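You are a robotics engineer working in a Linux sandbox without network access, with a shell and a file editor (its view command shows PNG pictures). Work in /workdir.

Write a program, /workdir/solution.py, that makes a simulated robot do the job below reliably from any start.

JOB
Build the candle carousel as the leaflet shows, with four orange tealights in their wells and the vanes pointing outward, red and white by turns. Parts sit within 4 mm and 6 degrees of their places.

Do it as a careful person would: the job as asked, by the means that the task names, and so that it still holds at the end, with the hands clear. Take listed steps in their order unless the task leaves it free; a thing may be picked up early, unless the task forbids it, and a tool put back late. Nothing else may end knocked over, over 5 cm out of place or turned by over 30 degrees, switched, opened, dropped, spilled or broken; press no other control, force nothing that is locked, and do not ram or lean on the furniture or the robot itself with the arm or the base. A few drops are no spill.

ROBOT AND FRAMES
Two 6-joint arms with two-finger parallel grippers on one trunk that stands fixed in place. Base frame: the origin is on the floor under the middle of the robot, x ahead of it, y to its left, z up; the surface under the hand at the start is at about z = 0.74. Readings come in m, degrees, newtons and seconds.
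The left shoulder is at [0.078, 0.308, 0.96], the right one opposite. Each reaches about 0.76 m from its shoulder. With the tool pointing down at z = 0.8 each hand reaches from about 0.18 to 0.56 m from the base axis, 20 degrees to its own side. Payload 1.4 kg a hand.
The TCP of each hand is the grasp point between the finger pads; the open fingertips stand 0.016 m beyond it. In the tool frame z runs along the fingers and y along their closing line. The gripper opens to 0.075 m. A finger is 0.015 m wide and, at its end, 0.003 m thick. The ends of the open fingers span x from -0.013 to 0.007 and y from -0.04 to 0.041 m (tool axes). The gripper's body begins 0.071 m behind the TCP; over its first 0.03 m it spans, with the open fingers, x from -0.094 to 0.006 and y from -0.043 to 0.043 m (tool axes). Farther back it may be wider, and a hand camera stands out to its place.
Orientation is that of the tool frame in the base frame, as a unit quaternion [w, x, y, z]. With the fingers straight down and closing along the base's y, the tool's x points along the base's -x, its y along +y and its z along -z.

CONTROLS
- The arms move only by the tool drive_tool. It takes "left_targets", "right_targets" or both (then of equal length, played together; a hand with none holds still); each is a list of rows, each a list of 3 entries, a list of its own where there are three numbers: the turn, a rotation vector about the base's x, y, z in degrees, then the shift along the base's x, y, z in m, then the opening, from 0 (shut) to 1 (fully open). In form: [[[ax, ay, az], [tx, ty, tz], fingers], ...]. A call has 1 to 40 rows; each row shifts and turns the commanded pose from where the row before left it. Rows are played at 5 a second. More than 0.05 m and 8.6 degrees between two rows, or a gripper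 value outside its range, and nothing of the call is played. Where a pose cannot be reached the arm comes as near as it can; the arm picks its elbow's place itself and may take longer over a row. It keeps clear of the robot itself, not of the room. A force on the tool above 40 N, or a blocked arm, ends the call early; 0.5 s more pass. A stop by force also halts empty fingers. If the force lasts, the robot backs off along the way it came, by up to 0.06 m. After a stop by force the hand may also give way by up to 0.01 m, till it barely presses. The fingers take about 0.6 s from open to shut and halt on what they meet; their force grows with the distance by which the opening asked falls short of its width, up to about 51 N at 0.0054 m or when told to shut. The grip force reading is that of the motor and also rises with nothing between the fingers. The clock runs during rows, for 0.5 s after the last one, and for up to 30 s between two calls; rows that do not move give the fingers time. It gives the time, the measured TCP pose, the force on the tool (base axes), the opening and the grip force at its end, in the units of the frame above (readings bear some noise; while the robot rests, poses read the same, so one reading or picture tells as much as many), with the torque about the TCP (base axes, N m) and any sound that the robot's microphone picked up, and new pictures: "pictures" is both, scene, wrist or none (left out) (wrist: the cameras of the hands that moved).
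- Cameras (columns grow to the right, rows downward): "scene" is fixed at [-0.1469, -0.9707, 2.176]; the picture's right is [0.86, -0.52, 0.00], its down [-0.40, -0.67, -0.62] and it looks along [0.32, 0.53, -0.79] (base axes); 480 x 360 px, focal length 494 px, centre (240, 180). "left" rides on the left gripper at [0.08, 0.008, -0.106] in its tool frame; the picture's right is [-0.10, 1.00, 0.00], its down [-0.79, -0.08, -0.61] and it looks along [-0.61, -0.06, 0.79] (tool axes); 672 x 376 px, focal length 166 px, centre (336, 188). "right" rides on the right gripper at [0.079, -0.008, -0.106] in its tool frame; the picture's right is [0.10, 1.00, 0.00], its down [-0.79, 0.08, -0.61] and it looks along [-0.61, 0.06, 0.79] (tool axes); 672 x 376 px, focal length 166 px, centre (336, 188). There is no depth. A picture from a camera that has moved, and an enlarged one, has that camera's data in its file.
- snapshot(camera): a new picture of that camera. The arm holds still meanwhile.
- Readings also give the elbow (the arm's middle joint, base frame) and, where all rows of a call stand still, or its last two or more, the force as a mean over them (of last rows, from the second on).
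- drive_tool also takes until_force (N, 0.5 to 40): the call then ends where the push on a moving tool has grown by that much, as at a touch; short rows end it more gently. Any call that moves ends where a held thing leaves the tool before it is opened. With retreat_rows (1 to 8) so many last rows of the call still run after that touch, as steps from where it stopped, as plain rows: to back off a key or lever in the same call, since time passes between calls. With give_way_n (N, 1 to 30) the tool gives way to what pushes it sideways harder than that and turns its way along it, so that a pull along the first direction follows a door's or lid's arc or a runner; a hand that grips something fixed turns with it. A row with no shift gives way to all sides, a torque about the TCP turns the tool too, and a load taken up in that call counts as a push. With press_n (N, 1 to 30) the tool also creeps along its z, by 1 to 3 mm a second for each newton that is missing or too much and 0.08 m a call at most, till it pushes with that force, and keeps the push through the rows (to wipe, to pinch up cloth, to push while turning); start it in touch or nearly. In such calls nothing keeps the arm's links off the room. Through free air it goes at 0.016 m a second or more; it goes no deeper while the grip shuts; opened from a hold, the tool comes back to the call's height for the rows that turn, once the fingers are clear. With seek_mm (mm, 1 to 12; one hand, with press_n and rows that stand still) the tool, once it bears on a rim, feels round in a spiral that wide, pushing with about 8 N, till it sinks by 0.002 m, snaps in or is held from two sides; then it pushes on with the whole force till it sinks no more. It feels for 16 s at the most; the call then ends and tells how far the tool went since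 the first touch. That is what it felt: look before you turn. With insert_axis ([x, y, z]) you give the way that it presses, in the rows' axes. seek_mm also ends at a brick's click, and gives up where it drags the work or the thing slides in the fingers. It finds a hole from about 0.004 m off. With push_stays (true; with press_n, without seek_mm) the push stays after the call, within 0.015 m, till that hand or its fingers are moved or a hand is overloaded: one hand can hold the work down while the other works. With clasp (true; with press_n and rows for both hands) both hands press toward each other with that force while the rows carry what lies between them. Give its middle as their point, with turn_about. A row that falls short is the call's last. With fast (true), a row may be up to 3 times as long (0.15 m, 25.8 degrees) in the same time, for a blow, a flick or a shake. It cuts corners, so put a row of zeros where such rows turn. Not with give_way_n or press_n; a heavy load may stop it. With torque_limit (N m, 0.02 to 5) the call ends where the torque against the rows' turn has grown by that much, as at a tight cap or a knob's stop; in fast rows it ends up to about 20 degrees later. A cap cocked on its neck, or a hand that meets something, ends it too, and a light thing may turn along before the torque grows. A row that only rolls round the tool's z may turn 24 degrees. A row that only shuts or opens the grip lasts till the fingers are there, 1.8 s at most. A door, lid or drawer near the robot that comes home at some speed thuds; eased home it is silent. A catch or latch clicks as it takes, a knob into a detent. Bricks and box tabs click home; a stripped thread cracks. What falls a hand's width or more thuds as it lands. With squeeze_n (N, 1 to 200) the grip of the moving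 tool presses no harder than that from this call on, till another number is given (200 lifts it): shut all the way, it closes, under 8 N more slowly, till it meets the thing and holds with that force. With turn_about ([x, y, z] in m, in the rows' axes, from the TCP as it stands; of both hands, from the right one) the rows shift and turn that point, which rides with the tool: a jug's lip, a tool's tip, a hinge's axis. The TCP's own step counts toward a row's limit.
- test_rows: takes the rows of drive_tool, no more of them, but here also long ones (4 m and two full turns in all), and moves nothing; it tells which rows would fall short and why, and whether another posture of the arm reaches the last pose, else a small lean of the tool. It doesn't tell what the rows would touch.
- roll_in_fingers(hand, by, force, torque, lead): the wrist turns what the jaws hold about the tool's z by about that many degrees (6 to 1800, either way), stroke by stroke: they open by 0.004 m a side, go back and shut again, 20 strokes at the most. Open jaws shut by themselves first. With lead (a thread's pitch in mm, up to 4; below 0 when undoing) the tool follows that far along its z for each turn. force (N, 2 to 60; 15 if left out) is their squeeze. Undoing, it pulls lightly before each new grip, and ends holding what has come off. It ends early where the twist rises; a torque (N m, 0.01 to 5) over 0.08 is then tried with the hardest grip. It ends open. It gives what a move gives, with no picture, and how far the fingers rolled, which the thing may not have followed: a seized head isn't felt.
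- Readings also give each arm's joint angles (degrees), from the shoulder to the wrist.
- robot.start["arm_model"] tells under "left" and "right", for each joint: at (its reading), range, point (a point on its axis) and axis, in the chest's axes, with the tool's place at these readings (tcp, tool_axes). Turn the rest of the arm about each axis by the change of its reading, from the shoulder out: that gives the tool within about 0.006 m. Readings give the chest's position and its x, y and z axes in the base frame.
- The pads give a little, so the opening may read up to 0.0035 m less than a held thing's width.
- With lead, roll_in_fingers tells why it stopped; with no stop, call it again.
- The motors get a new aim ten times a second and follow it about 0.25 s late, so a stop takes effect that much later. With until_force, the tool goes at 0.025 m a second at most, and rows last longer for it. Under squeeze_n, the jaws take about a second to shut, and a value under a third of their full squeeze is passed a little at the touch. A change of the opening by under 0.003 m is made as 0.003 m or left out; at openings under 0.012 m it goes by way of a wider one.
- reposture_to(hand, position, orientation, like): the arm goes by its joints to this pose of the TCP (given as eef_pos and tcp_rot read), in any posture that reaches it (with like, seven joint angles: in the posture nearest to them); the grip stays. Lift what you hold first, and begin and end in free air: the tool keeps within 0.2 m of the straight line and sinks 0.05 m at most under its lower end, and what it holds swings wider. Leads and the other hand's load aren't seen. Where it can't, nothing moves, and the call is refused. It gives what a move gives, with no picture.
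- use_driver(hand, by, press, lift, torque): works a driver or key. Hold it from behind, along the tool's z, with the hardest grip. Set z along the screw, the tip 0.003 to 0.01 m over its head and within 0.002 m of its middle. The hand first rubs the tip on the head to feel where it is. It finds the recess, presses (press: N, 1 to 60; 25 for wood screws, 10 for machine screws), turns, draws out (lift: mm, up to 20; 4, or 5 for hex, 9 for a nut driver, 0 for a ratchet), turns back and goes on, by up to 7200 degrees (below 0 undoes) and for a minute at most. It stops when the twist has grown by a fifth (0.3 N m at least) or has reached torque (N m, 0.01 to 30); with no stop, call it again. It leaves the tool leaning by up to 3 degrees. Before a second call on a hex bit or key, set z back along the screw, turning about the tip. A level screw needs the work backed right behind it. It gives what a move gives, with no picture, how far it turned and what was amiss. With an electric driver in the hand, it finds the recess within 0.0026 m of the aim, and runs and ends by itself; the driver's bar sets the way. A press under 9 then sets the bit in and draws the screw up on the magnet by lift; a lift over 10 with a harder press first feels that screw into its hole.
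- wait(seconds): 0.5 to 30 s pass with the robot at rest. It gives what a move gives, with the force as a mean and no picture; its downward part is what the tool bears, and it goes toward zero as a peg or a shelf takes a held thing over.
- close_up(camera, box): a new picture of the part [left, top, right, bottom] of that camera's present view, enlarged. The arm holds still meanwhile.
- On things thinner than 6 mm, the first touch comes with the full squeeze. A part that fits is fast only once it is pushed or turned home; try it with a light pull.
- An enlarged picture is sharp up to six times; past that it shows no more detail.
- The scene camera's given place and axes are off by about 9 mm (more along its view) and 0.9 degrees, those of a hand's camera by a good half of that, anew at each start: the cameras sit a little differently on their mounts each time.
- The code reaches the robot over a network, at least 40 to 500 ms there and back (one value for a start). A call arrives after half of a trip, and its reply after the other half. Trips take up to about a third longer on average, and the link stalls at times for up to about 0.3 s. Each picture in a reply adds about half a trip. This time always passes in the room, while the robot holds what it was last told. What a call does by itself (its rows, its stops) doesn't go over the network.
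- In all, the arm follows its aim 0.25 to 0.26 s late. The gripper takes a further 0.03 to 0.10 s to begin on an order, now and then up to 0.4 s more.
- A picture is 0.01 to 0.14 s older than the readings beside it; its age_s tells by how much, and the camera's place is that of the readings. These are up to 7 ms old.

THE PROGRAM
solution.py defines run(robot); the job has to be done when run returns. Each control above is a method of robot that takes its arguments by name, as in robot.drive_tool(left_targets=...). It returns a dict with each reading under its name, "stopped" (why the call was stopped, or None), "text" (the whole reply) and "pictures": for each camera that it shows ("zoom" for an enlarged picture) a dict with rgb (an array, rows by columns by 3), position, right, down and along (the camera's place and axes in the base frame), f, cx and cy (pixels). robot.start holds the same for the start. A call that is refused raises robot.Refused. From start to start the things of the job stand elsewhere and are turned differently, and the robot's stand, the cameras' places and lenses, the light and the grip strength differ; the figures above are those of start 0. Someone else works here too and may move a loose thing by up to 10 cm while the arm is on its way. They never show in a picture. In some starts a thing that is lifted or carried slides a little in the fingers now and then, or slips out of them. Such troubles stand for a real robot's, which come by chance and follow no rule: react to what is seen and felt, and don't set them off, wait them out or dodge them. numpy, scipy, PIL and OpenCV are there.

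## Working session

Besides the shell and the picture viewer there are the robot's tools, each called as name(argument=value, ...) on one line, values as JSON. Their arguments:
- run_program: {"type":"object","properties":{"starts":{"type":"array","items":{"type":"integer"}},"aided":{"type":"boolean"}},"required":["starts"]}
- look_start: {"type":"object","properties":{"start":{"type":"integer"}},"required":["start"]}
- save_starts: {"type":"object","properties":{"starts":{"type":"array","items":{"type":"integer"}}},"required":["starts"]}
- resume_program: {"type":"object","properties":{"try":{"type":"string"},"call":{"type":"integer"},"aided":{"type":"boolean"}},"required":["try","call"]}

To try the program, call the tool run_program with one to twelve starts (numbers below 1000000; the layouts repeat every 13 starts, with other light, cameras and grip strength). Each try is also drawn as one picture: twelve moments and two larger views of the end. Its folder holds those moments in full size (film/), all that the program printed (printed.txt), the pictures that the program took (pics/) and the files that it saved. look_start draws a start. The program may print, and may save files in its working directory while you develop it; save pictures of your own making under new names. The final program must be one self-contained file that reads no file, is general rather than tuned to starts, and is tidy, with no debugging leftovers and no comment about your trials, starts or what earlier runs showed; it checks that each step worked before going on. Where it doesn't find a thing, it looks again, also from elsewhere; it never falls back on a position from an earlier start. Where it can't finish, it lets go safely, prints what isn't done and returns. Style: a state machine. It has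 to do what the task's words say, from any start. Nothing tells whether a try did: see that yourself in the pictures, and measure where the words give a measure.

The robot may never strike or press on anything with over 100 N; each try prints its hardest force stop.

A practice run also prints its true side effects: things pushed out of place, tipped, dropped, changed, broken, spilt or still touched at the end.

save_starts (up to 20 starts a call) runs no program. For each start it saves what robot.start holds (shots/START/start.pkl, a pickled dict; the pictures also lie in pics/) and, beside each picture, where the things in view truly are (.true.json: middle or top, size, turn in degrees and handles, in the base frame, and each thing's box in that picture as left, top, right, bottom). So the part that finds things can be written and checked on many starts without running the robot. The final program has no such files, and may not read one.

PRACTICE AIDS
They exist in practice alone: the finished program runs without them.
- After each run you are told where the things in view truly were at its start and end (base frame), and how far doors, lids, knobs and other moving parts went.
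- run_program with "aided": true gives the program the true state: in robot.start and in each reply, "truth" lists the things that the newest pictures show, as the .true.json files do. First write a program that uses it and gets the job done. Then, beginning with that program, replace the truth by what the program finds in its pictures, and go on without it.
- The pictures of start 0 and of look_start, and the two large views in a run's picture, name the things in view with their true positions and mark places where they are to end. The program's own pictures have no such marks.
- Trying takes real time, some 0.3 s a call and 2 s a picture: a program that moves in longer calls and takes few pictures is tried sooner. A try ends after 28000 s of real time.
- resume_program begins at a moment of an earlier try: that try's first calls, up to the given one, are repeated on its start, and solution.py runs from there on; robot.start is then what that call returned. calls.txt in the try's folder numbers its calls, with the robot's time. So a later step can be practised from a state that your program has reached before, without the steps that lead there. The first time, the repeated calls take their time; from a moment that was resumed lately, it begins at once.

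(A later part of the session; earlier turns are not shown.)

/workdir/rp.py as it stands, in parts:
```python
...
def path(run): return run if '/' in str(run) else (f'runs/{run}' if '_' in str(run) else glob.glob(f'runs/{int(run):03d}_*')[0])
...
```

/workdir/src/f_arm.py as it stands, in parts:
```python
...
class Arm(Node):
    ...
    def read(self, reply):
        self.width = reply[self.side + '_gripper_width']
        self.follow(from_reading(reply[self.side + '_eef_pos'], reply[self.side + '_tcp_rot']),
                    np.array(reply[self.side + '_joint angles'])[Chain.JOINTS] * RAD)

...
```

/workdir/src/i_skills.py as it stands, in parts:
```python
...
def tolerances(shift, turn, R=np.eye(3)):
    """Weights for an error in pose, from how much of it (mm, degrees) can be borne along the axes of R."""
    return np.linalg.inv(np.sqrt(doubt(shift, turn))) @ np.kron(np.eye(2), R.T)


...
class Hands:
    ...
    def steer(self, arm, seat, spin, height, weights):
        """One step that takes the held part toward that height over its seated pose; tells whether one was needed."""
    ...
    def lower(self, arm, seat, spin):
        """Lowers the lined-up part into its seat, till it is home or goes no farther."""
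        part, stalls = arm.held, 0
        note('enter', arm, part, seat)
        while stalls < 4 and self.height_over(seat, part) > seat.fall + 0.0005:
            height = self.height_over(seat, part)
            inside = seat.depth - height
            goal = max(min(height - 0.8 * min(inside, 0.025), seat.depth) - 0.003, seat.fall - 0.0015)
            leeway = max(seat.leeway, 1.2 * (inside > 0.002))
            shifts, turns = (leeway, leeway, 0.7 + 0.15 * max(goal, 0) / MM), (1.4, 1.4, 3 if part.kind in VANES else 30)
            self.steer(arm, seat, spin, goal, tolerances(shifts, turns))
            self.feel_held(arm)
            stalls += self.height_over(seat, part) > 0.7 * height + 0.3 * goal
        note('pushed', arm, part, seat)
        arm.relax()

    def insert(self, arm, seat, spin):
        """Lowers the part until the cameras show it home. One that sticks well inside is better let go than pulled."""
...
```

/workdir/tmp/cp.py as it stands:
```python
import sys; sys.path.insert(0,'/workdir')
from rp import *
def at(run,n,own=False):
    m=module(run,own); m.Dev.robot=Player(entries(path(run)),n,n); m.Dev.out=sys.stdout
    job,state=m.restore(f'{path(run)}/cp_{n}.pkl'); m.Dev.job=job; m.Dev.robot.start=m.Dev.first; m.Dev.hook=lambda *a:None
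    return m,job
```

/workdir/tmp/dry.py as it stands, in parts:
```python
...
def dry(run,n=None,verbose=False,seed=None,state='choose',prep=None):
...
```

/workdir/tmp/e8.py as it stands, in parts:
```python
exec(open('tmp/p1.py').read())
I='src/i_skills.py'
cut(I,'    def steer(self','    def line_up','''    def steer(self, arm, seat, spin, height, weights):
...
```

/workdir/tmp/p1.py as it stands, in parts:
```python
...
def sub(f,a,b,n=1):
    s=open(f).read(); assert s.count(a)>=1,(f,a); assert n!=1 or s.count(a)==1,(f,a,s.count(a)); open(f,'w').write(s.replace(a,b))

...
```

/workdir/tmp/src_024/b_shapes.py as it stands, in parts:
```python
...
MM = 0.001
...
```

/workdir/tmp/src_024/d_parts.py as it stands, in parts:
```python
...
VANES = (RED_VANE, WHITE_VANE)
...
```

```bash
cd /workdir && cat src/f_arm.py src/d_grips.py
```

```text
# ---------------------------------------------------------------- arms

OPEN, FINGERTIP = 0.075, 0.016
STANDOFF, HOVER = 0.035, 0.022
JOINT_SETS = [list(s) for n in range(7) for s in itertools.combinations(range(6), n)]


@functools.lru_cache(maxsize=None)
def jaws_shape(opening):
    """Both fingers in the tool frame; the opening is in mm."""
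    s = Shape()
    stations = [(16, -5, 0, 2.65), (1.7, -17.6, 0, 5.2), (-10.9, -29.1, 0.75, 7.4), (-26, -42.6, 1.6, 13.7),
                (-36, -53, 2.2, 17.9), (-50, -90, 3.1, 23.7)]
    for side in (1, -1):
        rings = [[(x, side * (opening / 2 + y), z) for x, y in ((6, inner), (back, inner), (back, outer), (6, outer))]
                 for z, back, inner, outer in stations]
        for a, b in zip(rings, rings[1:]):
            s.prism(a, b, 'dark', lambda p, q: p[2] == q[2] == 16 or (p[2] != q[2] and (q[2] > -40 or p[0] > 0)))
        s.box((-94, side * opening / 2, -70), (6, side * (opening / 2 + 28), -50), None)
    return s.done()


def jaws(width):
    return jaws_shape(round(width / MM))


def palm_shape():
    """The rail, the camera's rod and the camera."""
    s = Shape(3)
    s.box((-94, -45, -101), (6, 45, -70), None)
    s.box((-20, -13, -114), (45, 13, -98), None)
    s.box((45, -23, -124), (99, 23, -89), None)
    return s.done()


PALM = palm_shape()


class Arm(Node):
    """One arm. As a frame it is the tool, where it truly is; q are the true joint angles."""

    # The filter's flaws per joint: offset, sag under the load, play, and what is left over.
    FLAWS = np.array([[1.0, 1.0, 1.2, 2.5, 2.5, 2.5], [0, 0.08, 0.1, 0.5, 0.7, 0],
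                      [0.04, 0.05, 0.05, 0.04, 0.04, 0.05], [0.13, 0.17, 0.25, 0.35, 0.25, 0.3]]) * RAD
    USUAL = np.array([[0] * 6, [0, 0.05, 0, 0.3, 0.4, 0], [-0.14, -0.05, -0.03, -0.04, -0.06, 0], [0] * 6]) * RAD
    # How far the aim has to lead a joint before it moves up or down against its friction: unloaded, and per N m.
    FRICTION = np.array([[0.57, 0.39, 0.36, 1.03, 1.25, 0.84], [-0.51, -0.35, -0.82, -1.13, -1.19, -0.86]]) * RAD
    BINDING = np.array([[0, 0.12, 0.12, 0.37, 0, 0], [0, -0.2, -0.11, -0.2, 0, 0]]) * RAD
    SCATTER = np.array([0.08, 0.09, 0.15, 0.13, 0.08, 0.1]) * RAD
    SPAN = np.array([[-110, -70, 27, -90, 14, -120], [110, 120, 160, 90, 166, 120]]) * RAD
    RADII = np.array([0.045] * 4 + [0.04] * 5 + [0.042, 0.04, 0.04, 0.034, 0.034])

    def __init__(self, robot, side, belief):
        self.robot, self.side, self.sign, self.belief = robot, side, 1 if side == 'left' else -1, belief
        start = robot.start
        self.chain = Chain(start['arm_model'][side], pose(np.array(start['chest axes']).T, start['chest position']))
        self.shoulder = self.chain.points[0]
        lever = carry(-self.shoulder)
        self.parent = Node(belief, np.eye(4), None, lever @ doubt([1.5, 1.5, 5], [0.4, 0.7, 0.05]) @ lever.T)
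        self.flaws = self.USUAL.copy()
        self.slot = belief.enrol(self, np.diag(self.FLAWS.ravel() ** 2))
        self.mount = pose(frame([-0.609, -0.06 * self.sign, 0.791], [-0.097 * self.sign, 0.9953, 0]),
                          [0.0798, 0.008 * self.sign, -0.1061])
        self.camera = Node(belief, self.mount, self, doubt([5, 3.5, 5], 0.6))
        self.motors, self.play = None, np.zeros(6)
        self.read(start)
        self.aims_at(self.motors, 0)
        self.opening, self.friction, self.cast = 1.0, self.FRICTION.copy(), np.zeros(2)
        self.partner = self.held = self.grip = None

    @property
    def load(self):
        return self.held and (self.held.shape, self.held.local)

    def absorb(self, step):
        self.flaws += step.reshape(4, 6)
        self.place()

    def place(self):
        self.q = self.motors + (self.flaws * self.weights).sum(0)
        self.local, self.J = self.chain.jacobian(self.q)
        self.low = np.maximum(self.chain.low, self.SPAN[0]) + self.flaws[0]
        self.high = np.minimum(self.chain.high, self.SPAN[1]) + self.flaws[0]

    def own_jacobian(self):
        return np.hstack([self.J * w for w in self.weights])

    def loads(self, q):
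        """The torque of the arm's own weight at each joint."""
        T, P, A = self.chain.links(q)
        places = np.array([P[0], *((P[1:4] + P[2:5]) / 2), P[5], apply(T, (-0.044, 0, -0.09))])
        beyond = np.triu(np.ones((6, 6))) * [0, 1.24, 0.85, 0.46, 0.35, 0.6]
        levers = beyond @ places - beyond.sum(1)[:, None] * P
        return 9.81 * (levers[:, 0] * A[:, 1] - levers[:, 1] * A[:, 0])

    def follow(self, T, q):
        """Takes in where the motors are, from the tool's pose as read and rough joint angles."""
        guess, J = self.chain.jacobian(q)
        trust = np.repeat([1e4, 1e3], 3)
        q = q + np.linalg.lstsq(np.vstack([J * trust[:, None], np.eye(6) * 1.5e3]),
                                np.r_[gap(guess, T) * trust, np.zeros(6)], rcond=None)[0]
        if self.motors is not None:
            moved = q - self.motors
            self.play = np.clip(self.play + moved / (0.15 * RAD) * (np.abs(moved) > 0.05 * RAD), -1, 1)
            keep = np.exp(-((np.abs(moved) + 0.3 * np.abs(moved).max()) / (25 * RAD)) ** 1.3)
            self.flaws[3] *= keep
            self.unsettle(keep)
        self.motors, self.weights = q, np.array([np.ones(6), self.loads(q), self.play, np.ones(6)])
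        self.place()

    def unsettle(self, keep):
        self.belief.fade(slice(self.slot.stop - 6, self.slot.stop), keep, np.diag((1 - keep ** 2) * self.FLAWS[3] ** 2))

    def read(self, reply):
        self.width = reply[self.side + '_gripper_width']
        self.follow(from_reading(reply[self.side + '_eef_pos'], reply[self.side + '_tcp_rot']),
                    np.array(reply[self.side + '_joint angles'])[Chain.JOINTS] * RAD)

    def pose_at(self, q):
        return self.parent.T @ self.chain.forward(q)

    def balls(self, q):
        """The tool's pose, and the middles of balls that cover the links."""
        T, P, A = self.chain.links(q)
        motor = unit(P[4] - P[5] - (P[4] - P[5]) @ A[5] * A[5])
        middles = [*np.linspace(P[1], P[2], 5)[1:], *np.linspace(P[2], P[3], 6)[1:], P[4] + 0.025 * motor, P[4],
                   (P[3] + P[5]) / 2, P[5] - 0.01 * T[:3, 2], P[5] + 0.02 * T[:3, 2]]
        return self.parent.T @ T, apply(self.parent.T, middles)

    def solve(self, T):
        """Joint angles for one pose or many, and how far they are from their ends and from awkward postures."""
        q = self.chain.inverse(inv(self.parent.T) @ T)
        return q, np.nan_to_num(np.minimum(q - self.low, self.high - q).min(-1), nan=-1.0)

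    def lens(self, T=None):
        whole = self.robot.start['pictures'][self.side]
        C = self.camera.T if T is None else T @ self.camera.local
        return Lens(C, whole['f'], whole['rgb'].shape[1::-1], (whole['cx'], whole['cy']))

    def view(self, picture):
        C = pose(frame(picture['along'], picture['right']), picture['position'])
        self.follow(C @ inv(self.mount), self.motors)
        return View(picture, self.camera.T, self.cast)

    def look(self, points, border=0.008):
        """A picture that shows the points as large as is of use."""
        lens = self.lens()
        uv, depth = lens.project(np.atleast_2d(points))
        scale = lens.f / np.maximum(depth, 0.03)
        low = np.clip(uv - border * scale[:, None], 0, lens.size).min(0)
        high = np.clip(uv + border * scale[:, None], 0, lens.size).max(0)
        half = lens.size / 2 * min(1, max(*((high - low) / lens.size), 1 / 6, 0.2 * MM * scale.mean()))
        centre = np.clip((low + high) / 2, half, lens.size - half)
        box = [int(round(x)) for x in (*(centre - half), *(centre + half))]
        return self.view(self.robot.close_up(camera=self.side, box=box)['pictures']['zoom'])

    def drive(self, aims, **options):
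        """Plays the motors' aims, in rows that are short enough. The robot adds up the rows as it rounds them."""
        rows = []
        for aim in np.clip(aims, self.chain.low + 0.3 * RAD, self.chain.high - 0.3 * RAD):
            step = gap(self.command, self.chain.forward(aim))
            count = int(max(np.linalg.norm(step[:3]) / 0.044, np.linalg.norm(step[3:]) / (7.6 * RAD))) + 1
            for q in np.linspace(self.aim, aim, count + 1)[1:]:
                step = gap(self.command, self.chain.forward(q))
                shift, turn = np.round(step[:3], 4), np.round(step[3:] / RAD, 2)
                rows.append([turn.tolist(), shift.tolist(), self.opening])
                self.command = nudged(self.command, np.r_[shift, turn * RAD])
            self.aim = aim
        for first in range(0, len(rows), 40):
            reply = self.robot.drive_tool(**{self.side + '_targets': rows[first:first + 40]}, **options)
            self.read(reply)
            if reply['stopped']:
                for arm in (self, self.partner):
                    arm.aims_at(arm.motors, 4)
                raise Setback(f'the {self.side} arm was stopped: {reply["stopped"]}')
            if 'out of reach' in reply['text']:
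                self.aims_at(self.motors + self.lead(0, self.q), 6)
                raise Setback(f'the {self.side} arm fell short')

    def aims_at(self, aim, astray):
        """Takes note of where the robot aims the motors; the next astray moves are to show that more exactly."""
        self.aim, self.command, self.astray, self.leaning = aim.copy(), self.chain.forward(aim), astray, np.zeros(6)

    def lead(self, way, q):
        """How far the aim has to lead the joints for them to move that way (1 or -1), or to stay put (0)."""
        up, down = self.friction + self.BINDING * np.abs(self.loads(q))
        return (up + down) / 2 + way * (up - down) / 2

    def motor_step(self, q):
        return q - self.q - self.flaws[1] * (self.loads(q) - self.weights[1])

    def move(self, path, pace=0.04):
        """Runs through the joint angles of path, each joint led by its friction; pace is in m a row."""
        goals = [self.motors] + [self.motors + self.motor_step(q) for q in path]
        steps = [gap(self.chain.forward(a), self.chain.forward(b)) for a, b in zip(goals, goals[1:])]
        marks = np.cumsum([0] + [max(np.linalg.norm(s[:3]), 0.33 * np.linalg.norm(s[3:]), 1e-6) for s in steps])
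        times = np.linspace(0, 1, int(1.35 * marks[-1] / pace) + 3)
        times = marks[-1] * (0.3 * times + 0.7 * times ** 2 * (3 - 2 * times))
        ways = np.diff(goals, axis=0)
        ways = np.sign(ways) * (np.abs(ways) > 0.04 * RAD)
        aims = [np.array([np.interp(t, marks, column) for column in np.transpose(goals)]) for t in times]
        aims = [q + self.lead(ways[min(np.searchsorted(marks, t, 'right'), len(ways)) - 1], q) for t, q in zip(times, aims)]
        self.leaning = np.zeros(6)
        self.drive(aims + [aims[-1]] * 3 + [goals[-1] + self.lead(0, goals[-1])])
        note('move', self.side, (goals[-1] - goals[0]) / RAD, (self.motors - goals[-1]) / RAD)
        miss = (goals[-1] - self.motors) * (np.abs(goals[-1] - goals[0]) > 1 * RAD)
        if self.astray:
            self.aims_at(self.aim - self.astray / 10 * miss, self.astray - 1)
        else:
            self.friction += 0.2 * np.clip(miss, -0.6 * RAD, 0.6 * RAD) * (ways[-1] == [[1], [-1]])
            self.friction = np.clip(self.friction, self.FRICTION - 0.6 * RAD, self.FRICTION + 0.6 * RAD)

    def relax(self):
        """Aims each joint where it is, so that the arm neither creeps nor presses on anything."""
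        self.leaning = np.zeros(6)
        self.drive([self.motors + self.lead(0, self.q)] * 2)

    def fingers(self, width, squeeze=10):
        self.opening = min(1.0, width / OPEN)
        self.drive([self.aim] * (3 if width else 7), squeeze_n=squeeze)

    def glide(self, T, pace=0.008, wholly=True):
        """Goes straight to the pose T; if not wholly, then as far as the arm can."""
        step = gap(self.T, T)
        count = int(np.linalg.norm(step[:3]) / 0.009) + 1
        q, room = self.solve(np.array([nudged(self.T, step * (k + 1) / count) for k in range(count)]))
        reached = np.minimum.accumulate(room) > -1 * RAD
        if not reached[-1 if wholly else 0] or (wholly and room[-1] < 0.5 * RAD):
            raise Setback(f'the {self.side} arm cannot reach')
        self.move(list(q[reached]), pace)

    def withdraw(self):
        """Draws the fingers back along themselves."""
        self.glide(backed(self.T, STANDOFF), wholly=False)

    def best_step(self, point, step, weights):
        """Joint steps for a small step of a point of the hand; weights @ error tells how much an error matters.
        A joint that is left stuck stays exact, so only those move that gain more than they scatter."""
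        J = weights @ carry(point - self.T[:3, 3]) @ np.kron(np.eye(2), self.parent.T[:3, :3]) @ self.J
        want, options = weights @ step, []
        scatter = self.SCATTER / (1, 1, math.sin(self.q[2] / 2), 1, 1, 1)
        for joints in JOINT_SETS:
            A, dq = J[:, joints], np.zeros(6)
            dq[joints] = np.linalg.solve(A.T @ A + 300 * np.eye(len(joints)), A.T @ want)
            cost = ((J @ dq - want) ** 2).sum() + ((A * scatter[joints]) ** 2).sum() + 0.3 * len(joints)
            outside = (np.minimum(self.q + dq - self.low, self.high - self.q - dq)[joints] < 0).any()
            options.append((cost + 1e3 * outside, joints, dq))
        return min(options, key=lambda option: option[0])[2]

    def nudge(self, point, step, weights):
        """Takes such a step if it does any good. A joint is first led a little short; while it goes on the same way,
        it keeps leaning on its friction."""
        dq = self.best_step(point, step, weights)
        if not dq.any():
            return False
        way, q = np.sign(dq), self.q + dq
        note('before nudge', self)
        dq = self.motor_step(q) * np.abs(way)
        going_on = (way == self.leaning) & (way != 0)
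        aim = np.where(going_on, self.aim, self.motors + self.lead(way, q) - way * 0.15 * RAD) + dq
        self.drive(np.linspace(aim - dq, aim, int(np.linalg.norm(step[:3]) / 0.004) + 2)[1:])
        self.leaning = way
        note('nudge', dq / RAD, (self.motors - Dev.motors) / RAD, going_on * 1)
        return True


# ---------------------------------------------------------------- ways to hold the parts

class Grip:
    """The tool's pose in the frame of a part that it holds, across a width. good tells if it will do for fitting.
    A grip that is askew takes the part by its edges; the pads may then turn it square."""

    def __init__(self, G, width, cost=0.0, good=True, askew=False, source=None):
        self.G, self.width, self.cost, self.good, self.askew, self.source = G, width, cost, good, askew, source or self

    def turned(self, spin):
        return Grip(pose(rot(EZ * spin)) @ self.G, self.width, self.cost, self.good, self.askew, self.source) if spin else self

    def resembles(self, G):
        return np.linalg.norm(gap(G, self.G) / np.repeat([0.013, 0.42], 3)) < 1

    def fits(self, width):
        """Whether fingers that have shut to this width can have the part between them."""
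        return (0.008 if self.askew else self.width) - 0.004 < width < self.width + 0.005

    @property
    def wide(self):
        """The opening with which the fingers come."""
        return min(OPEN, self.width + (0.009 if self.askew else 0.014))

    @property
    def loose(self):
        """The opening with which they go."""
        return min(OPEN, self.width + 0.009)


def grips_at(shape, point, closing, way, width, bite, pitches, cost=0.0, good=True, askew=False):
    """Grips on a point that lies bite (mm) deep between the pads, pitched about the closing line from way."""
    found = []
    for sense, pitch in itertools.product((1, -1), pitches):
        R = frame(way, sense * cross(closing, way)) @ rot(-EY * pitch * RAD)
        G = pose(R, np.array(point) * MM - R @ (-0.0005, 0, FINGERTIP - bite * MM))
        if min(clearance(jaws_shape(round(width + 1.5)), G, shape, np.eye(4), 0.01), clearance(PALM, G, shape, np.eye(4), 0.01) - 0.006) > 0:
            found.append(Grip(G, width * MM, cost + (wrap(pitch - 25, 360) / 60) ** 2 * good, good and -10 <= pitch <= 65, askew))
    return found


def round_grips(kind, *bands):
    """Grips across a round part; a band gives height, width, bite and cost."""
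    pitches = sorted({*range(-20, 66, 10), *range(-165, 181, 15)} - {-15, 15, 45})
    grips = [g for h, width, bite, cost in bands for g in grips_at(kind.shape, (0, 0, h), EY, -EZ, width, bite, pitches, cost)]
    return [g for g in grips if g.G[1, 1] > 0]


def vane_grips():
    shape, blade = RED_VANE.shape, rot(BLADE_PITCH * EX)
    grips = []
    for x, z, bite, cost in ((11, 7, 4, 0), (16, 7, 4, 0.1), (3, 7, 4, 0.2), (13, 9, 3, 0.4)):
        grips += grips_at(shape, (x, 0, z), EY, -EZ, 8, bite, range(-165, 181, 15), cost)
    for way in (EY, -EY):
        grips += grips_at(shape, (15, 0, 6.25), EZ, way, 12.5, 3.5, range(-45, 46, 15), 0.5, False)
        grips += grips_at(shape, (0, 0, -6), EX, way, 8, 3, range(-60, 61, 20), 1.0, False)
        grips += grips_at(shape, blade @ (64, -8 * way[1], 0) + BLADE_AXIS * EZ, blade[:, 2], blade @ way, 2.2, 7,
                          range(-40, 41, 20), 0.4, False)
    grips += grips_at(shape, (0, 0, -9.5), EX, EZ, 8, 3, range(-60, 61, 15), 0.8, False)
    for roll in [a * RAD for a in range(0, 360, 15) if a % 90]:
        R, width = rot(roll * EX), 8 * abs(math.cos(roll)) + 12.5 * abs(math.sin(roll))
        cost = 1.2 + abs(wrap(roll, math.pi / 2))
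        for bite, more in ((6, 0), (3.5, 0.8)):
            grips += grips_at(shape, (14, 0, 6.25), R[:, 1], -R[:, 2], width, bite, range(-60, 61, 20), cost + more, False, True)
    return grips + grips_at(shape, (72, 0, BLADE_AXIS), blade[:, 2], -EX, 2.2, 7, range(-40, 41, 20), 0.3, False)


@functools.lru_cache(maxsize=None)
def grips_of(kind):
    if kind in VANES:
        return vane_grips() if kind is RED_VANE else grips_of(RED_VANE)
    return round_grips(kind, *{
        TEALIGHT: [(11.5, 38, 3, 0), (13, 38, 2.5, 0.4)],
        SPINDLE: [(55, 6, 9, 0), (75, 6, 9, 0), (95, 6, 9, 0.2), (120, 6, 9, 0.6)],
        TREE: [(51, 30, 3, 0.1), (35, 40, 3, 0.1), (18, 50, 6, 0), (66.5, 20, 3, 0.6)],
        HUB: [(-12, 59.8, 7, 0), (-7, 59.8, 5, 0.2)],
        FINIAL: [(13, 16, 6, 0.2), (18, 16, 5, 0), (22, 16, 4, 0.3)]}[kind])
```

```bash
cd /workdir && cat > tmp/e9.py <<'EOF'
exec(open('tmp/p1.py').read())
I='src/i_skills.py'
sub(I,'''            shifts, turns = (leeway, leeway, 0.7 + 0.15 * max(goal, 0) / MM), (1.4, 1.4, 3 if part.kind in VANES else 30)
            self.steer(arm, seat, spin, goal, tolerances(shifts, turns))
''','''            shifts = (leeway, leeway, 0.7 + 0.15 * np.clip(goal, 0, max(inside, 0)) / MM)
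            self.steer(arm, seat, spin, goal, tolerances(shifts, (1.4, 1.4, 3 if part.kind in VANES else 30)))
''')
EOF
./py tmp/e9.py && cat tmp/dry.py && time ./py tmp/dry.py 024_start7 2>&1 | tail -40
```

```text
"""Dry run: the state machine from a checkpoint, with perfect arms and no vision."""
import sys,time; sys.path.insert(0,'/workdir'); sys.path.insert(0,'/workdir/tmp')
from cp import *
import io
def dry(run,n=None,verbose=False,seed=None,state='choose',prep=None):
    if n is None:
        n=int([l.split()[0] for l in open(path(run)+'/notes.txt') if 'state CHOOSE' in l][0])
    m,job=at(run,n); sc=job.scene; log=[]; moves=[0]
    if seed is not None: m.RANDOM.bit_generator.state=np.random.default_rng(seed).bit_generator.state
    def note(tag,*a):
        if tag=='plan': log.append(f'{a[0][:5]}:d{a[1]},c{a[2]},t{a[3]}')
        if tag=='setback': log.append(f'!!{a[0]}')
        if tag=='fork': log.append(f'fork{a[2]}')
        if tag=='carry' and (a[1]!='fit' or a[0]>3): log.append(f'{a[1][0]}{a[0]}')
        if tag=='enter': log.append(f'[{a[0].side[0]}{a[0].q[2]*57.3:.0f}]')
        if verbose and tag=='state': print(a[1].__name__,round(time.process_time()))
    m.note=note
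    def goto(a,q):
        for _ in range(2):
            a.motors=a.motors+a.motor_step(q); a.weights[1]=a.loads(a.motors); a.place()
    def move(a,p,pace=0): goto(a,p[-1]); moves[0]+=1
    def nudge(a,point,step,w):
        dq=a.best_step(point,step,w)
        if dq.any(): goto(a,a.q+dq)
        return bool(dq.any())
    def fingers(a,w,squeeze=0): a.width=w if w else a.want
    class V(m.Lens):
        pass
    def look(a,pts,border=0): return a.lens()
    A=m.Arm; A.move=move; A.nudge=nudge; A.relax=lambda a:None; A.fingers=fingers; A.look=look
    take=m.Hands.take
    def take2(s,arm,part,grip): arm.want=grip.width-0.001; take(s,arm,part,grip)
    m.Hands.take=take2
    m.Scene.measure=lambda *a,**k:True; m.Scene.track=lambda *a,**k:True; m.Scene.scan=lambda *a,**k:None
    m.Scene.guesses=lambda *a:[]; m.Scene.judge=lambda s,t,T,v,c=None:(1.0,T); m.likeness=lambda *a:0.0
    let=m.Hands.let_go
    def let2(s,arm,host=None):
        p=arm.held; let(s,arm,host)
        if host: p.local=job.seat.local@job.spin
    m.Hands.let_go=let2
    if state=='choose':
        done=set()
        for l in open(path(run)+'/notes.txt'):
            if 'state PICK' in l and int(l.split()[0])>n:
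                other,_=m.restore(f'{path(run)}/cp_{l.split()[0]}.pkl'); i=other.scene.things.index(other.part)
                t=sc.things[i]
                if i not in done and not t.seat and (not t.known or np.linalg.norm(t.middle-other.part.middle)<0.12):
                    t.local=sc.base.T@m.inv(other.scene.base.T)@other.part.T; t.known=True; done.add(i); t.loosen(m.doubt(3,1)); sc.settle(t)
        job.MOST_IN_A_ROW=3
    if prep: prep(m,job)
    t=time.process_time(); job.run(getattr(job,state))
    dry.m,dry.job=m,job
    log=[k if len(g)==1 else f"{k} x{len(g)}" for k,g in ((k,list(g)) for k,g in __import__("itertools").groupby(log))]
    print(run,' '.join(log),'| moves',moves[0],'cpu',round(time.process_time()-t))
if __name__=='__main__':
    for r in sys.argv[1:]: dry(r)
Not in place: tree, hub, red vane, white vane, red vane, white vane, red vane, white vane, finial (the tree does not go in).
024_start7 teali:d0,c1.16,t0 x2 [l60] teali:d0,c-0.41,t0 teali:d0,c-0.4,t0 [l75] teali:d0,c-0.48,t0 x2 [l81] teali:d0,c1.91,t0 [l56] spind:d0,c-0.37,t0 [l85] tree:d0,c-0.06,t0 [l73] x3 !!the tree does not go in [l73] x3 !!the tree does not go in [l73] x3 !!the tree does not go in [l73] x3 !!the tree does not go in | moves 75 cpu 11
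real	0m11.795s
user	0m11.628s
sys	0m0.116s
```

```bash
cd /workdir && cat src/g_scene.py src/e_belief.py
```

```text
# ---------------------------------------------------------------- the scene

INVENTORY = list(FLAT) + [HUB, TREE] + [TEALIGHT] * 4 + [FINIAL, SPINDLE] + list(VANES) * 3
WARM = ('wood', 'wax', 'brass')
GRID = 0.003
WORK_AREA = np.stack(np.meshgrid(np.arange(0.1, 0.8, GRID), np.arange(-0.62, 0.66, GRID), TABLE + 0.02), -1)[:, :, 0]


class Scene:
    """Both arms and all things, kept up to date from the hand cameras."""

    def __init__(self, robot):
        self.belief = Belief()
        self.arms = [Arm(robot, side, self.belief) for side in ('left', 'right')]
        self.arms[1].partner, self.arms[0].partner = self.arms
        self.things = [Thing(self.belief, kind) for kind in INVENTORY]
        self.base, self.surveyed = self.things[0], False

    def of_kind(self, *kinds):
        return [t for t in self.things if t.kind in kinds]

    def loose(self):
        return [t for t in self.things if t.kind not in FLAT and not t.seat]

    def blockers(self, *skip):
        found = [(t.shape, t.T) for t in self.things if t.known and t not in skip]
        return found + [(s, arm.T) for arm in self.arms if arm not in skip for s in (jaws(arm.width), PALM)]

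    def masks(self, kind, skip=None):
        """What has to be left out of a picture before the kind's colour is judged."""
        alike = WARM if kind.colour in WARM else (kind.colour,)
        masks = [(jaws(arm.width).pieces + PALM.pieces[:2], arm.T) for arm in self.arms]
        for t in self.things:
            if t.known and t is not skip and (t.kind.colour in alike or kind in BOARDS or t.kind is LEAFLET):
                masks.append((t.shape.pieces, t.T))
            elif t.known and t.kind in BOARDS and kind.colour in WARM[:2]:
                masks.append((t.shape.pieces[1:], t.T))
        return masks

    def look(self, arm, node, points, border=0.006):
        """A picture of some points of the node, wide enough for what is in doubt."""
        H = node.against(arm.camera)
        return arm.look(points, border + 2 * math.sqrt(np.trace(H[:3] @ self.belief.P @ H[:3].T)))

    def weigh(self, arm, node, fit):
        """Corrects the belief by a fit, unless the two are too far apart for both to be right."""
        step, H = gap(node.T, fit.T), fit.rows @ node.against(arm.camera)
        values, turn = fit.values + fit.rows @ step, np.linalg.norm(step[3:])
        bend = doubt(turn * (0.1 * turn + 0.5 * np.linalg.norm(step[:3])) / MM, 0.3 * turn ** 2 / RAD)
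        noise = fit.noise + fit.rows @ bend @ fit.rows.T
        fit.surprise = values @ np.linalg.solve(H @ self.belief.P @ H.T + noise, values)
        if fit.surprise > 45:
            return False
        self.belief.correct(H, values, noise * max(1.0, fit.surprise / 12))
        fit.view.C = arm.camera.T
        return True

    def measure(self, arm, view, node, shape, least=0.55):
        """Fits the shape where the node is thought to be; tells whether the picture bears that out."""
        view.C, H = arm.camera.T, node.against(arm.camera)
        fit = Fit(view, shape, node.T, H @ self.belief.P @ H.T * 1.5 + doubt(0.2, 0.2), self.blockers(node))
        note('before', node)
        good = fit.support >= least and fit.shown > 0.12 and self.weigh(arm, node, fit)
        note('measure', arm.side, node, good, fit)
        return good

    def track(self, arm, view, thing, slack, tries=20):
        """Measures a thing that may have shifted by slack (a covariance in its parent's axes), if it is still there."""
        if self.measure(arm, view, thing, thing.shape, 0.75):
            return True
        H, kind = thing.against(arm.camera), thing.kind
        covariance = H @ self.belief.P @ H.T + thing.axes() @ slack @ thing.axes().T + doubt(1.5, 0.5)
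        blockers, masks = self.blockers(thing), self.masks(kind, thing)
        steps = RANDOM.multivariate_normal(np.zeros(6), covariance, tries) * np.linspace(0, 1.3, tries)[:, None]
        fits = [Fit(view, thing.shape, nudged(thing.T, step), covariance / 2, blockers) for step in steps]
        fits = sorted(fits, key=lambda fit: -fit.support)[:6]
        mark, fit = max(((fit.support + 0.2 * likeness(view, kind, fit.T, masks), fit) for fit in fits), key=lambda m: m[0])
        note('track', kind.name, round(mark, 2), round(fit.support, 2), gap(thing.T, fit.T) / np.repeat([MM, RAD], 3))
        if mark < 0.55 or fit.shown < 0.12:
            return False
        seen = inv(view.C) @ kind.nearest(fit.T, thing.T)
        if self.weigh_again(arm, view, thing, seen):
            return True
        if mark < 0.72:
            return False
        thing.loosen(slack)
        arm.unsettle(np.full(6, 0.7))
        return self.weigh_again(arm, view, thing, seen)

    def settle(self, thing):
        """Corrects the belief where it has the thing sunk into the table or a board."""
        corners = thing.corners
        depths = TABLE - corners[:, 2]
        for board in self.of_kind(*BOARDS):
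            on_board = apply(inv(board.T), corners)
            depths = np.where((np.abs(on_board) < BOARD_TOP.max(0) - (0.004, 0.004, -1)).all(1), -on_board[:, 2], depths)
        k = np.argmax(depths)
        note('settle', round(depths[k] / MM, 1))
        if depths[k] > 0:
            self.belief.correct(thing.jacobian(corners[k])[2:3], depths[k:k + 1], (0.5 * MM) ** 2)

    def seeds(self, view, kind, skip=None):
        """Places where the picture has a spot of the kind's colour and size that nothing known explains."""
        if kind is LEAFLET:
            return [self.base.middle + (x, y, -0.003) for x, y in ((0.22, 0.03), (0.3, -0.05))]
        if kind in BOARDS:
            return [p for p in [self.beside_base(kind)] if view.inside(view.project(p)[0])]
        field = ramp(view.field(kind.colour, WORK_AREA, self.masks(kind, skip)), 0.35, 0.9)
        size = kind.blob / GRID
        spots = cv2.GaussianBlur(field, (0, 0), size) - cv2.GaussianBlur(field, (0, 0), 2.2 * size)
        peaks = (spots == ndimage.maximum_filter(spots, int(kind.span / GRID))) & (spots > 0.12)
        return WORK_AREA[peaks][np.argsort(-spots[peaks])]

    def first_doubt(self, kind, view, T):
        """How well a silhouette tells the pose: well across the line of sight, poorly along it."""
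        if kind in FLAT:
            return doubt(12, 5) if kind is BASE else doubt([14, 14, 4], [1, 1, 4])
        ray = unit(apply(T, kind.heart) - view.eye)
        covariance = doubt(2, 11)
        covariance[:3, :3] += np.outer(ray, ray) * (0.008 / min(ray[2], -0.4)) ** 2
        lever = carry(T[:3, 3] - apply(T, kind.heart))
        return lever @ covariance @ lever.T

    def guesses(self, view, thing, point):
        kind, floor = thing.kind, TABLE + (0 if thing.kind in FLAT else 0.006)
        if self.base.known and kind not in FLAT:
            top = view.on_level(view.project(point)[0], self.base.T[2, 3])
            floor = top[2] if np.abs(apply(inv(self.base.T), top)).max() < 0.075 else floor
        match = Match(view, kind, point, self.masks(kind, thing), 0.8 if kind in BOARDS else 0.6)
        return match.guesses(floor, 8 if kind.folds == 1 else 4)

    def board_of(self, kind):
        return self.of_kind(VANE_BOARD if kind in VANES + (VANE_BOARD,) else SPINDLE_BOARD)[0]

    def beside_base(self, kind):
        """Roughly where the kind's board lies: the vanes come on the right of the base, the other parts on its left."""
        board = self.board_of(kind)
        return board.middle if board.known else self.base.middle + (0, -0.27 if board.kind is VANE_BOARD else 0.29, 0)

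    def likely(self, kind, point):
        """Whether the point is on or near the board on which the kind comes."""
        board = self.board_of(kind)
        return kind in FLAT or (board.known and (np.abs(apply(inv(board.T), point))[:2] < (0.23, 0.19)).all())

    def judge(self, thing, T, views, covariance=None):
        """Refines a guess in each of the pictures in turn; gives how well they bear it out, and the result."""
        kind, marks, blockers, masks = thing.kind, [], self.blockers(thing), self.masks(thing.kind, thing)
        covariance = self.first_doubt(kind, views[0], T) if covariance is None else covariance
        for view in views:
            fit = Fit(view, kind.shape, T, covariance, blockers)
            marks.append(math.sqrt(fit.support * max(likeness(view, kind, fit.T, masks), 0)))
            T, covariance = fit.T, fit.covariance + doubt(1.5, 1.5)
        return np.mean(marks), T

    def adopt(self, arm, view, thing, T, covariance=None):
        """Takes the thing to be where a search of the picture has found it."""
        T = thing.kind.nearest(T, thing.T)
        seen = inv(view.C) @ T
        if thing.kind in FLAT:
            level = pose(frame(EZ, T[:3, 0]), [*T[:2, 3], TABLE - thing.shape.corners[:, 2].min()])
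            thing.reset(level, None, doubt([40, 40, 0.1 if thing is self.base else 1], [0.03, 0.03, 10]))
        else:
            thing.reset(T, None, covariance)
        thing.known = True
        self.weigh_again(arm, view, thing, seen)
        return True

    def weigh_again(self, arm, view, thing, seen):
        """Weighs a pose in the camera's frame that may be far from the belief, in two goes."""
        for _ in range(2):
            fit = Fit(view, thing.shape, view.C @ seen, doubt(2, 2), self.blockers(thing))
            if not fit.support or not self.weigh(arm, thing, fit):
                return False
        return True

    def find(self, arm, view, thing, points):
        """Searches the picture round the points for the thing; points that lead nowhere are used up.
        One picture tells poorly how a thing leans, so the free holes of its rack are tried first."""
        kind, board = thing.kind, self.board_of(thing.kind)
        for T in [board.T @ place for place in RACKED.get(kind, []) if board.known]:
            if not any(t.known and np.linalg.norm(t.T[:3, 3] - T[:3, 3]) < 0.015 for t in self.loose()):
                mark, T = self.judge(thing, T, [view], doubt(3, 2))
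                note('find', 'racked', kind.name, round(mark, 2))
                if mark > kind.mark * (1 if kind in VANES else 0.65):
                    return self.adopt(arm, view, thing, T, doubt(4, 3))
        while points:
            marks = [self.judge(thing, T, [view]) for T in self.guesses(view, thing, points.pop(0))]
            mark, T = max(marks, key=lambda m: m[0], default=(0, None))
            note('find', kind.name, round(mark, 2), T if T is None else apply(T, kind.heart))
            if mark > kind.mark:
                return self.adopt(arm, view, thing, T, 2 * self.first_doubt(kind, view, T))
        return False

    def sight_base(self, arm, view):
        """Measures the base, which ties the arms together, also where it shows far from where it is expected."""
        base = self.base
        if self.measure(arm, view, base, base.shape, 0.7):
            return True
        marks = [self.judge(base, T, [view]) for p in self.seeds(view, BASE, base)[:2] for T in self.guesses(view, base, p)]
        mark, T = max(marks, key=lambda m: m[0], default=(0, None))
        note('base again', round(mark, 2))
        if mark < BASE.mark:
            return False
        if not self.weigh_again(arm, view, base, inv(view.C) @ BASE.nearest(T, base.T)):
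            self.adopt(arm, view, base, T)
        return True

    def scan(self, arm, view, kinds=INVENTORY, anywhere=False):
        """Looks in the picture for the things that are missing."""
        for kind in dict.fromkeys(kinds):
            missing = [t for t in self.of_kind(kind) if not t.known]
            points = self.seeds(view, kind) if missing else []
            points = [p for p in points if anywhere or self.likely(kind, p)][:len(missing) + 3]
            for thing in missing:
                if self.find(arm, view, thing, points):
                    points = [p for p in points if np.linalg.norm(p - thing.middle) > 0.6 * kind.span]


# ---------------------------------------------------------------- what is known, and how well

class Setback(Exception):
    """A step did not work out."""


class Vanished(Setback):
    """A thing is not to be seen where it should be."""


class Belief:
    """One Kalman filter over the flaws of both arms and the poses of all things."""

    def __init__(self):
        self.P, self.members = np.zeros((0, 0)), []

    def enrol(self, member, covariance):
        n = len(self.P)
        self.P = block_diag(self.P, covariance)
        self.members.append(member)
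        return slice(n, len(self.P))

    def correct(self, H, values, noise):
        PH = self.P @ H.T
        gain = PH @ np.linalg.inv(H @ PH + noise)
        self.P = self.P - gain @ PH.T
        self.P = (self.P + self.P.T) / 2
        for member in self.members:
            member.absorb(gain[member.slot] @ values)

    def fade(self, slot, keep, covariance):
        """Keeps only that share of what is known of the slot, and adds new doubt."""
        self.P[slot] *= np.reshape(keep, (-1, 1))
        self.P[:, slot] *= keep
        self.P[slot, slot] += covariance


class Node:
    """A frame that rides on a parent frame, or stands in the room if it has none."""

    def __init__(self, belief, local, parent, covariance):
        self.belief, self.local, self.parent = belief, local, parent
        self.slot = belief.enrol(self, covariance)

    @property
    def T(self):
        return self.parent.T @ self.local if self.parent else self.local

    def absorb(self, step):
        self.local = nudged(self.local, step)

    def own_jacobian(self):
        return np.eye(6)

    def jacobian(self, point):
        """How the filter's state shifts this frame at a point of the room, and turns it."""
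        J = self.parent.jacobian(point) if self.parent else np.zeros((6, len(self.belief.P)))
        J[:, self.slot] += carry(point - self.T[:3, 3]) @ self.axes() @ self.own_jacobian()
        return J

    def axes(self):
        return np.kron(np.eye(2), self.parent.T[:3, :3] if self.parent else np.eye(3))

    def against(self, other):
        """The jacobian of this frame as seen from another."""
        point = self.T[:3, 3]
        return self.jacobian(point) - (other.jacobian(point) if other else 0)

    def attach(self, parent):
        """From now on the frame rides on that parent."""
        T, J, M = self.T, self.against(parent), np.eye(len(self.belief.P))
        self.parent, self.local = parent, inv(parent.T) @ T if parent else T
        M[self.slot] = self.axes().T @ J
        self.belief.P = M @ self.belief.P @ M.T

    def reset(self, local, parent, covariance):
        self.local, self.parent = local, parent
        self.belief.fade(self.slot, 0.0, covariance)

    def loosen(self, covariance):
        self.belief.fade(self.slot, 1.0, covariance)

    @contextlib.contextmanager
    def supposed_turned(self, spin):
        """For planning: as if the frame had turned about its z axis."""
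        local, self.local = self.local, self.local @ pose(rot(EZ * spin))
        try:
            yield
        finally:
            self.local = local


class Thing(Node):
    """One thing of the job. seat is its place once it has been put there."""

    def __init__(self, belief, kind):
        super().__init__(belief, np.eye(4), None, doubt(1, 1))
        self.kind, self.shape = kind, kind.shape
        self.known, self.seat = False, None

    @property
    def middle(self):
        return apply(self.T, self.shape.middle)

    @property
    def corners(self):
        return apply(self.T, self.shape.corners)

    def sight(self, point=None, radius=0.05):
        """Points that stand for the thing (near a point) when a view of it is planned, and the thing."""
        P = apply(self.T, np.vstack([self.shape.skin, self.shape.rows[::3, :3]]))
        P = P if point is None else P[np.linalg.norm(P - point, axis=1) < radius]
        return P[RANDOM.permutation(len(P))[:60]], self
```

```bash
cd /workdir && cat > tmp/d9.py <<'EOF'
import sys; sys.path.insert(0,'/workdir/tmp')
from dry import *
np.set_printoptions(precision=1,suppress=True,linewidth=200)
def prep(m,job):
    old=m.note
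    def note(tag,*a):
        old(tag,*a)
        if tag=='steer' and job.part.kind.name==sys.argv[2]: print(a[0],a[1],job.arm.q*57.3)
        if tag=='enter' and job.part.kind.name==sys.argv[2]: print('enter')
        if tag=='setback': raise SystemExit
    m.note=note
dry(sys.argv[1],prep=prep)
EOF
./py tmp/d9.py 024_start7 tree 2>&1 | head -60
```

```text
6 [ -0.03  -0.27 -16.01   0.95   1.4   -0.02] [32.92 33.96 73.29 29.6  91.26  2.24]
6 [-0.4  -0.16 -0.11  0.04 -0.02 -0.03] [32.92 35.64 73.29 29.61 91.25  2.24]
4 [-0.4  -0.16 -2.11  0.15  0.16 -0.03] [32.92 35.64 73.29 29.61 91.25  2.24]
4 [-0.39 -0.17  0.    0.03 -0.03 -0.03] [32.92 35.86 73.29 29.62 91.25  2.24]
4 [-0.39 -0.17  0.    0.03 -0.03 -0.03] [32.92 35.86 73.29 29.62 91.25  2.24]
enter
-3 [-0.39 -0.17 -7.    0.43  0.59 -0.03] [32.92 35.86 73.29 29.62 91.25  2.24]
-6 [-0.25 -0.3  -4.52  0.29  0.37 -0.03] [32.92 36.48 73.29 29.62 91.25  2.24]
-6 [-0.25 -0.3  -4.52  0.29  0.37 -0.03] [32.92 36.48 73.29 29.62 91.25  2.24]
-6 [-0.25 -0.3  -4.52  0.29  0.37 -0.03] [32.92 36.48 73.29 29.62 91.25  2.24]
-6 [-0.25 -0.3  -4.52  0.29  0.37 -0.03] [32.92 36.48 73.29 29.62 91.25  2.24]
enter
-6 [-0.25 -0.3  -4.52  0.29  0.37 -0.03] [32.92 36.48 73.29 29.62 91.25  2.24]
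-6 [-0.25 -0.3  -4.52  0.29  0.37 -0.03] [32.92 36.48 73.29 29.62 91.25  2.24]
-6 [-0.25 -0.3  -4.52  0.29  0.37 -0.03] [32.92 36.48 73.29 29.62 91.25  2.24]
-6 [-0.25 -0.3  -4.52  0.29  0.37 -0.03] [32.92 36.48 73.29 29.62 91.25  2.24]
enter
-6 [-0.25 -0.3  -4.52  0.29  0.37 -0.03] [32.92 36.48 73.29 29.62 91.25  2.24]
-6 [-0.25 -0.3  -4.52  0.29  0.37 -0.03] [32.92 36.48 73.29 29.62 91.25  2.24]
-6 [-0.25 -0.3  -4.52  0.29  0.37 -0.03] [32.92 36.48 73.29 29.62 91.25  2.24]
-6 [-0.25 -0.3  -4.52  0.29  0.37 -0.03] [32.92 36.48 73.29 29.62 91.25  2.24]
```

```bash
cd /workdir && cat tmp/cp.py build.py && ./py build.py dev && ./py tmp/d9.py 024_start7 tree 2>&1 | head -40
```

```text
import sys; sys.path.insert(0,'/workdir')
from rp import *
def at(run,n,own=False):
    m=module(run,own); m.Dev.robot=Player(entries(path(run)),n,n); m.Dev.out=sys.stdout
    job,state=m.restore(f'{path(run)}/cp_{n}.pkl'); m.Dev.job=job; m.Dev.robot.start=m.Dev.first; m.Dev.hook=lambda *a:None
    return m,job
import sys,glob,re
src=''.join(open(f).read() for f in sorted(glob.glob('/workdir/src/*.py')))
mode=sys.argv[1] if len(sys.argv)>1 else 'dev'
if mode=='final':
    src=''.join(l for l in src.splitlines(True) if not l.lstrip().startswith('note('))
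else:
    src+=open('/workdir/exp/devtail.py').read()
    if mode=='resume': src+=f'RESUME=({sys.argv[2]!r},{int(sys.argv[3])},{(sys.argv[4] if len(sys.argv)>4 and sys.argv[4]!="-" else None)!r})\n'
    for extra in sys.argv[2:]:
        if extra.endswith('.py'): src+=open(extra).read()
compile(src,'solution.py','exec'); open('/workdir/solution.py','w').write(src); print(mode,len(src.splitlines()),'lines')
dev 2617 lines
6 [ -0.03  -0.27 -16.01   0.95   1.4   -0.02] [32.92 33.96 73.29 29.6  91.26  2.24]
6 [-0.4  -0.16 -0.11  0.04 -0.02 -0.03] [32.92 35.64 73.29 29.61 91.25  2.24]
4 [-0.4  -0.16 -2.11  0.15  0.16 -0.03] [32.92 35.64 73.29 29.61 91.25  2.24]
4 [-0.39 -0.17  0.    0.03 -0.03 -0.03] [32.92 35.86 73.29 29.62 91.25  2.24]
4 [-0.39 -0.17  0.    0.03 -0.03 -0.03] [32.92 35.86 73.29 29.62 91.25  2.24]
enter
-3 [-0.39 -0.17 -7.    0.43  0.59 -0.03] [32.92 35.86 73.29 29.62 91.25  2.24]
-8 [-0.13 -0.38 -5.41  0.34  0.45 -0.03] [32.92 36.6  73.29 29.62 91.25  2.24]
-18 [ 0.47 -0.8  -9.69  0.21  0.24 -0.03] [32.92 37.16 73.29 29.63 91.24  2.24]
-35 [ -0.17  -0.46 -17.4   -0.13  -0.3   -0.03] [32.92 38.31 73.3  29.13 91.24  2.24]
-57 [ -0.24  -0.54 -23.    -0.8   -1.34  -0.04] [32.92 40.21 73.3  28.46 91.23  2.24]
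-74 [  0.29  -1.01 -23.    -0.46  -0.82  -0.03] [32.92 40.21 77.32 23.82 91.23  2.24]
-90 [  0.05  -0.08 -23.    -0.82  -1.69   0.1 ] [32.92 42.26 77.32 22.68 91.01  2.24]
-104 [  0.54  -0.5  -23.    -0.31  -0.9    0.11] [32.92 42.26 81.07 17.99 91.    2.24]
-125 [  0.08  -0.38 -23.    -0.82  -1.7    0.1 ] [32.92 44.89 81.07 16.31 91.    2.24]
-130 [ 1.8  -1.66 -6.5   0.39  0.17  0.13] [32.92 44.89 87.61  7.55 90.99  2.24]
The carousel is built.
024_start7 teali:d0,c1.16,t0 x2 [l60] teali:d0,c-0.41,t0 teali:d0,c-0.4,t0 [l75] teali:d0,c-0.48,t0 x2 [l81] teali:d0,c1.91,t0 [l56] spind:d0,c-0.37,t0 [l85] tree:d0,c-0.06,t0 [l73] hub:d0,c-0.22,t0 [l75] red v:d0,c1.6,t0 x2 [r70] white:d0,c1.12,t0 x2 [r66] white:d0,c1.39,t-120 x2 fork-48 fork-67 [r65] red v:d0,c2.9,t60 x2 fork60 [r66] white:d2,c8.5,t150 fork106 fork49 h7.16 h5.1 [r58] red v:d2,c7.06,t0 h7.63 h3.72 [r82] finia:d0,c-0.17,t0 [l70] | moves 200 cpu 30
```

```bash
cd /workdir && (./py tmp/dry.py 024_start0 024_start8 > tmp/o1.txt 2>&1 & ./py tmp/dry.py 024_start4 024_start10 > tmp/o2.txt 2>&1; wait; cat tmp/o1.txt tmp/o2.txt)
```

```text
The carousel is built.
024_start0 teali:d0,c0.57,t0 x2 [r102] teali:d0,c0.67,t0 x2 [l75] teali:d0,c-0.48,t0 x2 [l72] teali:d0,c-0.45,t0 [l93] spind:d0,c-0.36,t0 [l81] tree:d0,c-0.05,t0 [r100] hub:d0,c-0.18,t0 [l71] white:d0,c1.52,t0 x2 [r73] red v:d0,c1.63,t0 x2 [r77] white:d0,c1.18,t0 x2 [r70] red v:d0,c0.71,t0 x2 [r71] white:d2,c5.93,t0 h5.27 h3.25 [r81] red v:d0,c1.06,t30 fork30 [r68] finia:d0,c-0.14,t0 [l85] | moves 162 cpu 22
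The carousel is built.
024_start8 teali:d0,c0.25,t0 x2 [l74] teali:d0,c-0.43,t0 x2 [l97] teali:d0,c-0.48,t0 x2 [l100] teali:d0,c-0.48,t0 [l121] spind:d0,c-0.48,t0 [l111] tree:d1,c2.58,t0 h1.78 [r86] hub:d0,c-0.47,t0 [l86] white:d0,c0.4,t0 x2 [l106] red v:d0,c0.58,t0 x2 [l105] white:d0,c2.02,t0 x2 [r60] red v:d2,c5.97,t0 h6.14 h3.62 [r67] white:d2,c6.82,t60 fork60 h7.42 h4.92 f3.01 [r59] red v:d1,c4.99,t0 !!the red vane had to be laid down red v:d2,c5.95,t0 h5.49 h2.99 [l98] finia:d0,c-0.48,t0 [l96] | moves 206 cpu 38
Not in place: red vane, red vane, finial (no grip is found for the red vane).
024_start4 teali:d0,c0.56,t0 x2 [l68] teali:d0,c-0.48,t0 x2 [l87] teali:d0,c-0.48,t0 x2 [l100] teali:d0,c-0.46,t0 [l128] spind:d0,c-0.48,t0 [l106] tree:d1,c2.93,t0 h1.99 [r76] hub:d0,c-0.37,t0 [l110] red v:d0,c1.53,t0 x2 [l104] white:d2,c6.1,t0 [l113] white:d2,c5.01,t30 fork30 h5.47 h2.76 [r74] white:d2,c5.85,t120 fork96 fork29 h5.62 h3.24 [r70] !!no grip is found for the red vane x4 | moves 177 cpu 38
The carousel is built.
024_start10 teali:d0,c0.58,t0 x2 [l72] teali:d0,c-0.44,t0 x2 [l87] teali:d0,c-0.48,t0 x2 [l103] teali:d0,c-0.48,t0 [l117] spind:d0,c-0.48,t0 [l108] tree:d1,c7.16,t0 h2.95 [r102] hub:d0,c-0.45,t0 [l83] white:d0,c1.72,t0 x2 [r82] white:d0,c1.8,t0 x2 [l80] red v:d2,c6.26,t0 h4.36 h2.05 [l82] white:d2,c4.8,t30 fork30 h4.82 h2.52 [r73] red v:d2,c5.0,t0 h4.66 h2.34 [r91] red v:d2,c7.31,t90 fork90 h4.17 h2.23 [r79] finia:d0,c-0.48,t0 [l93] | moves 214 cpu 79
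```

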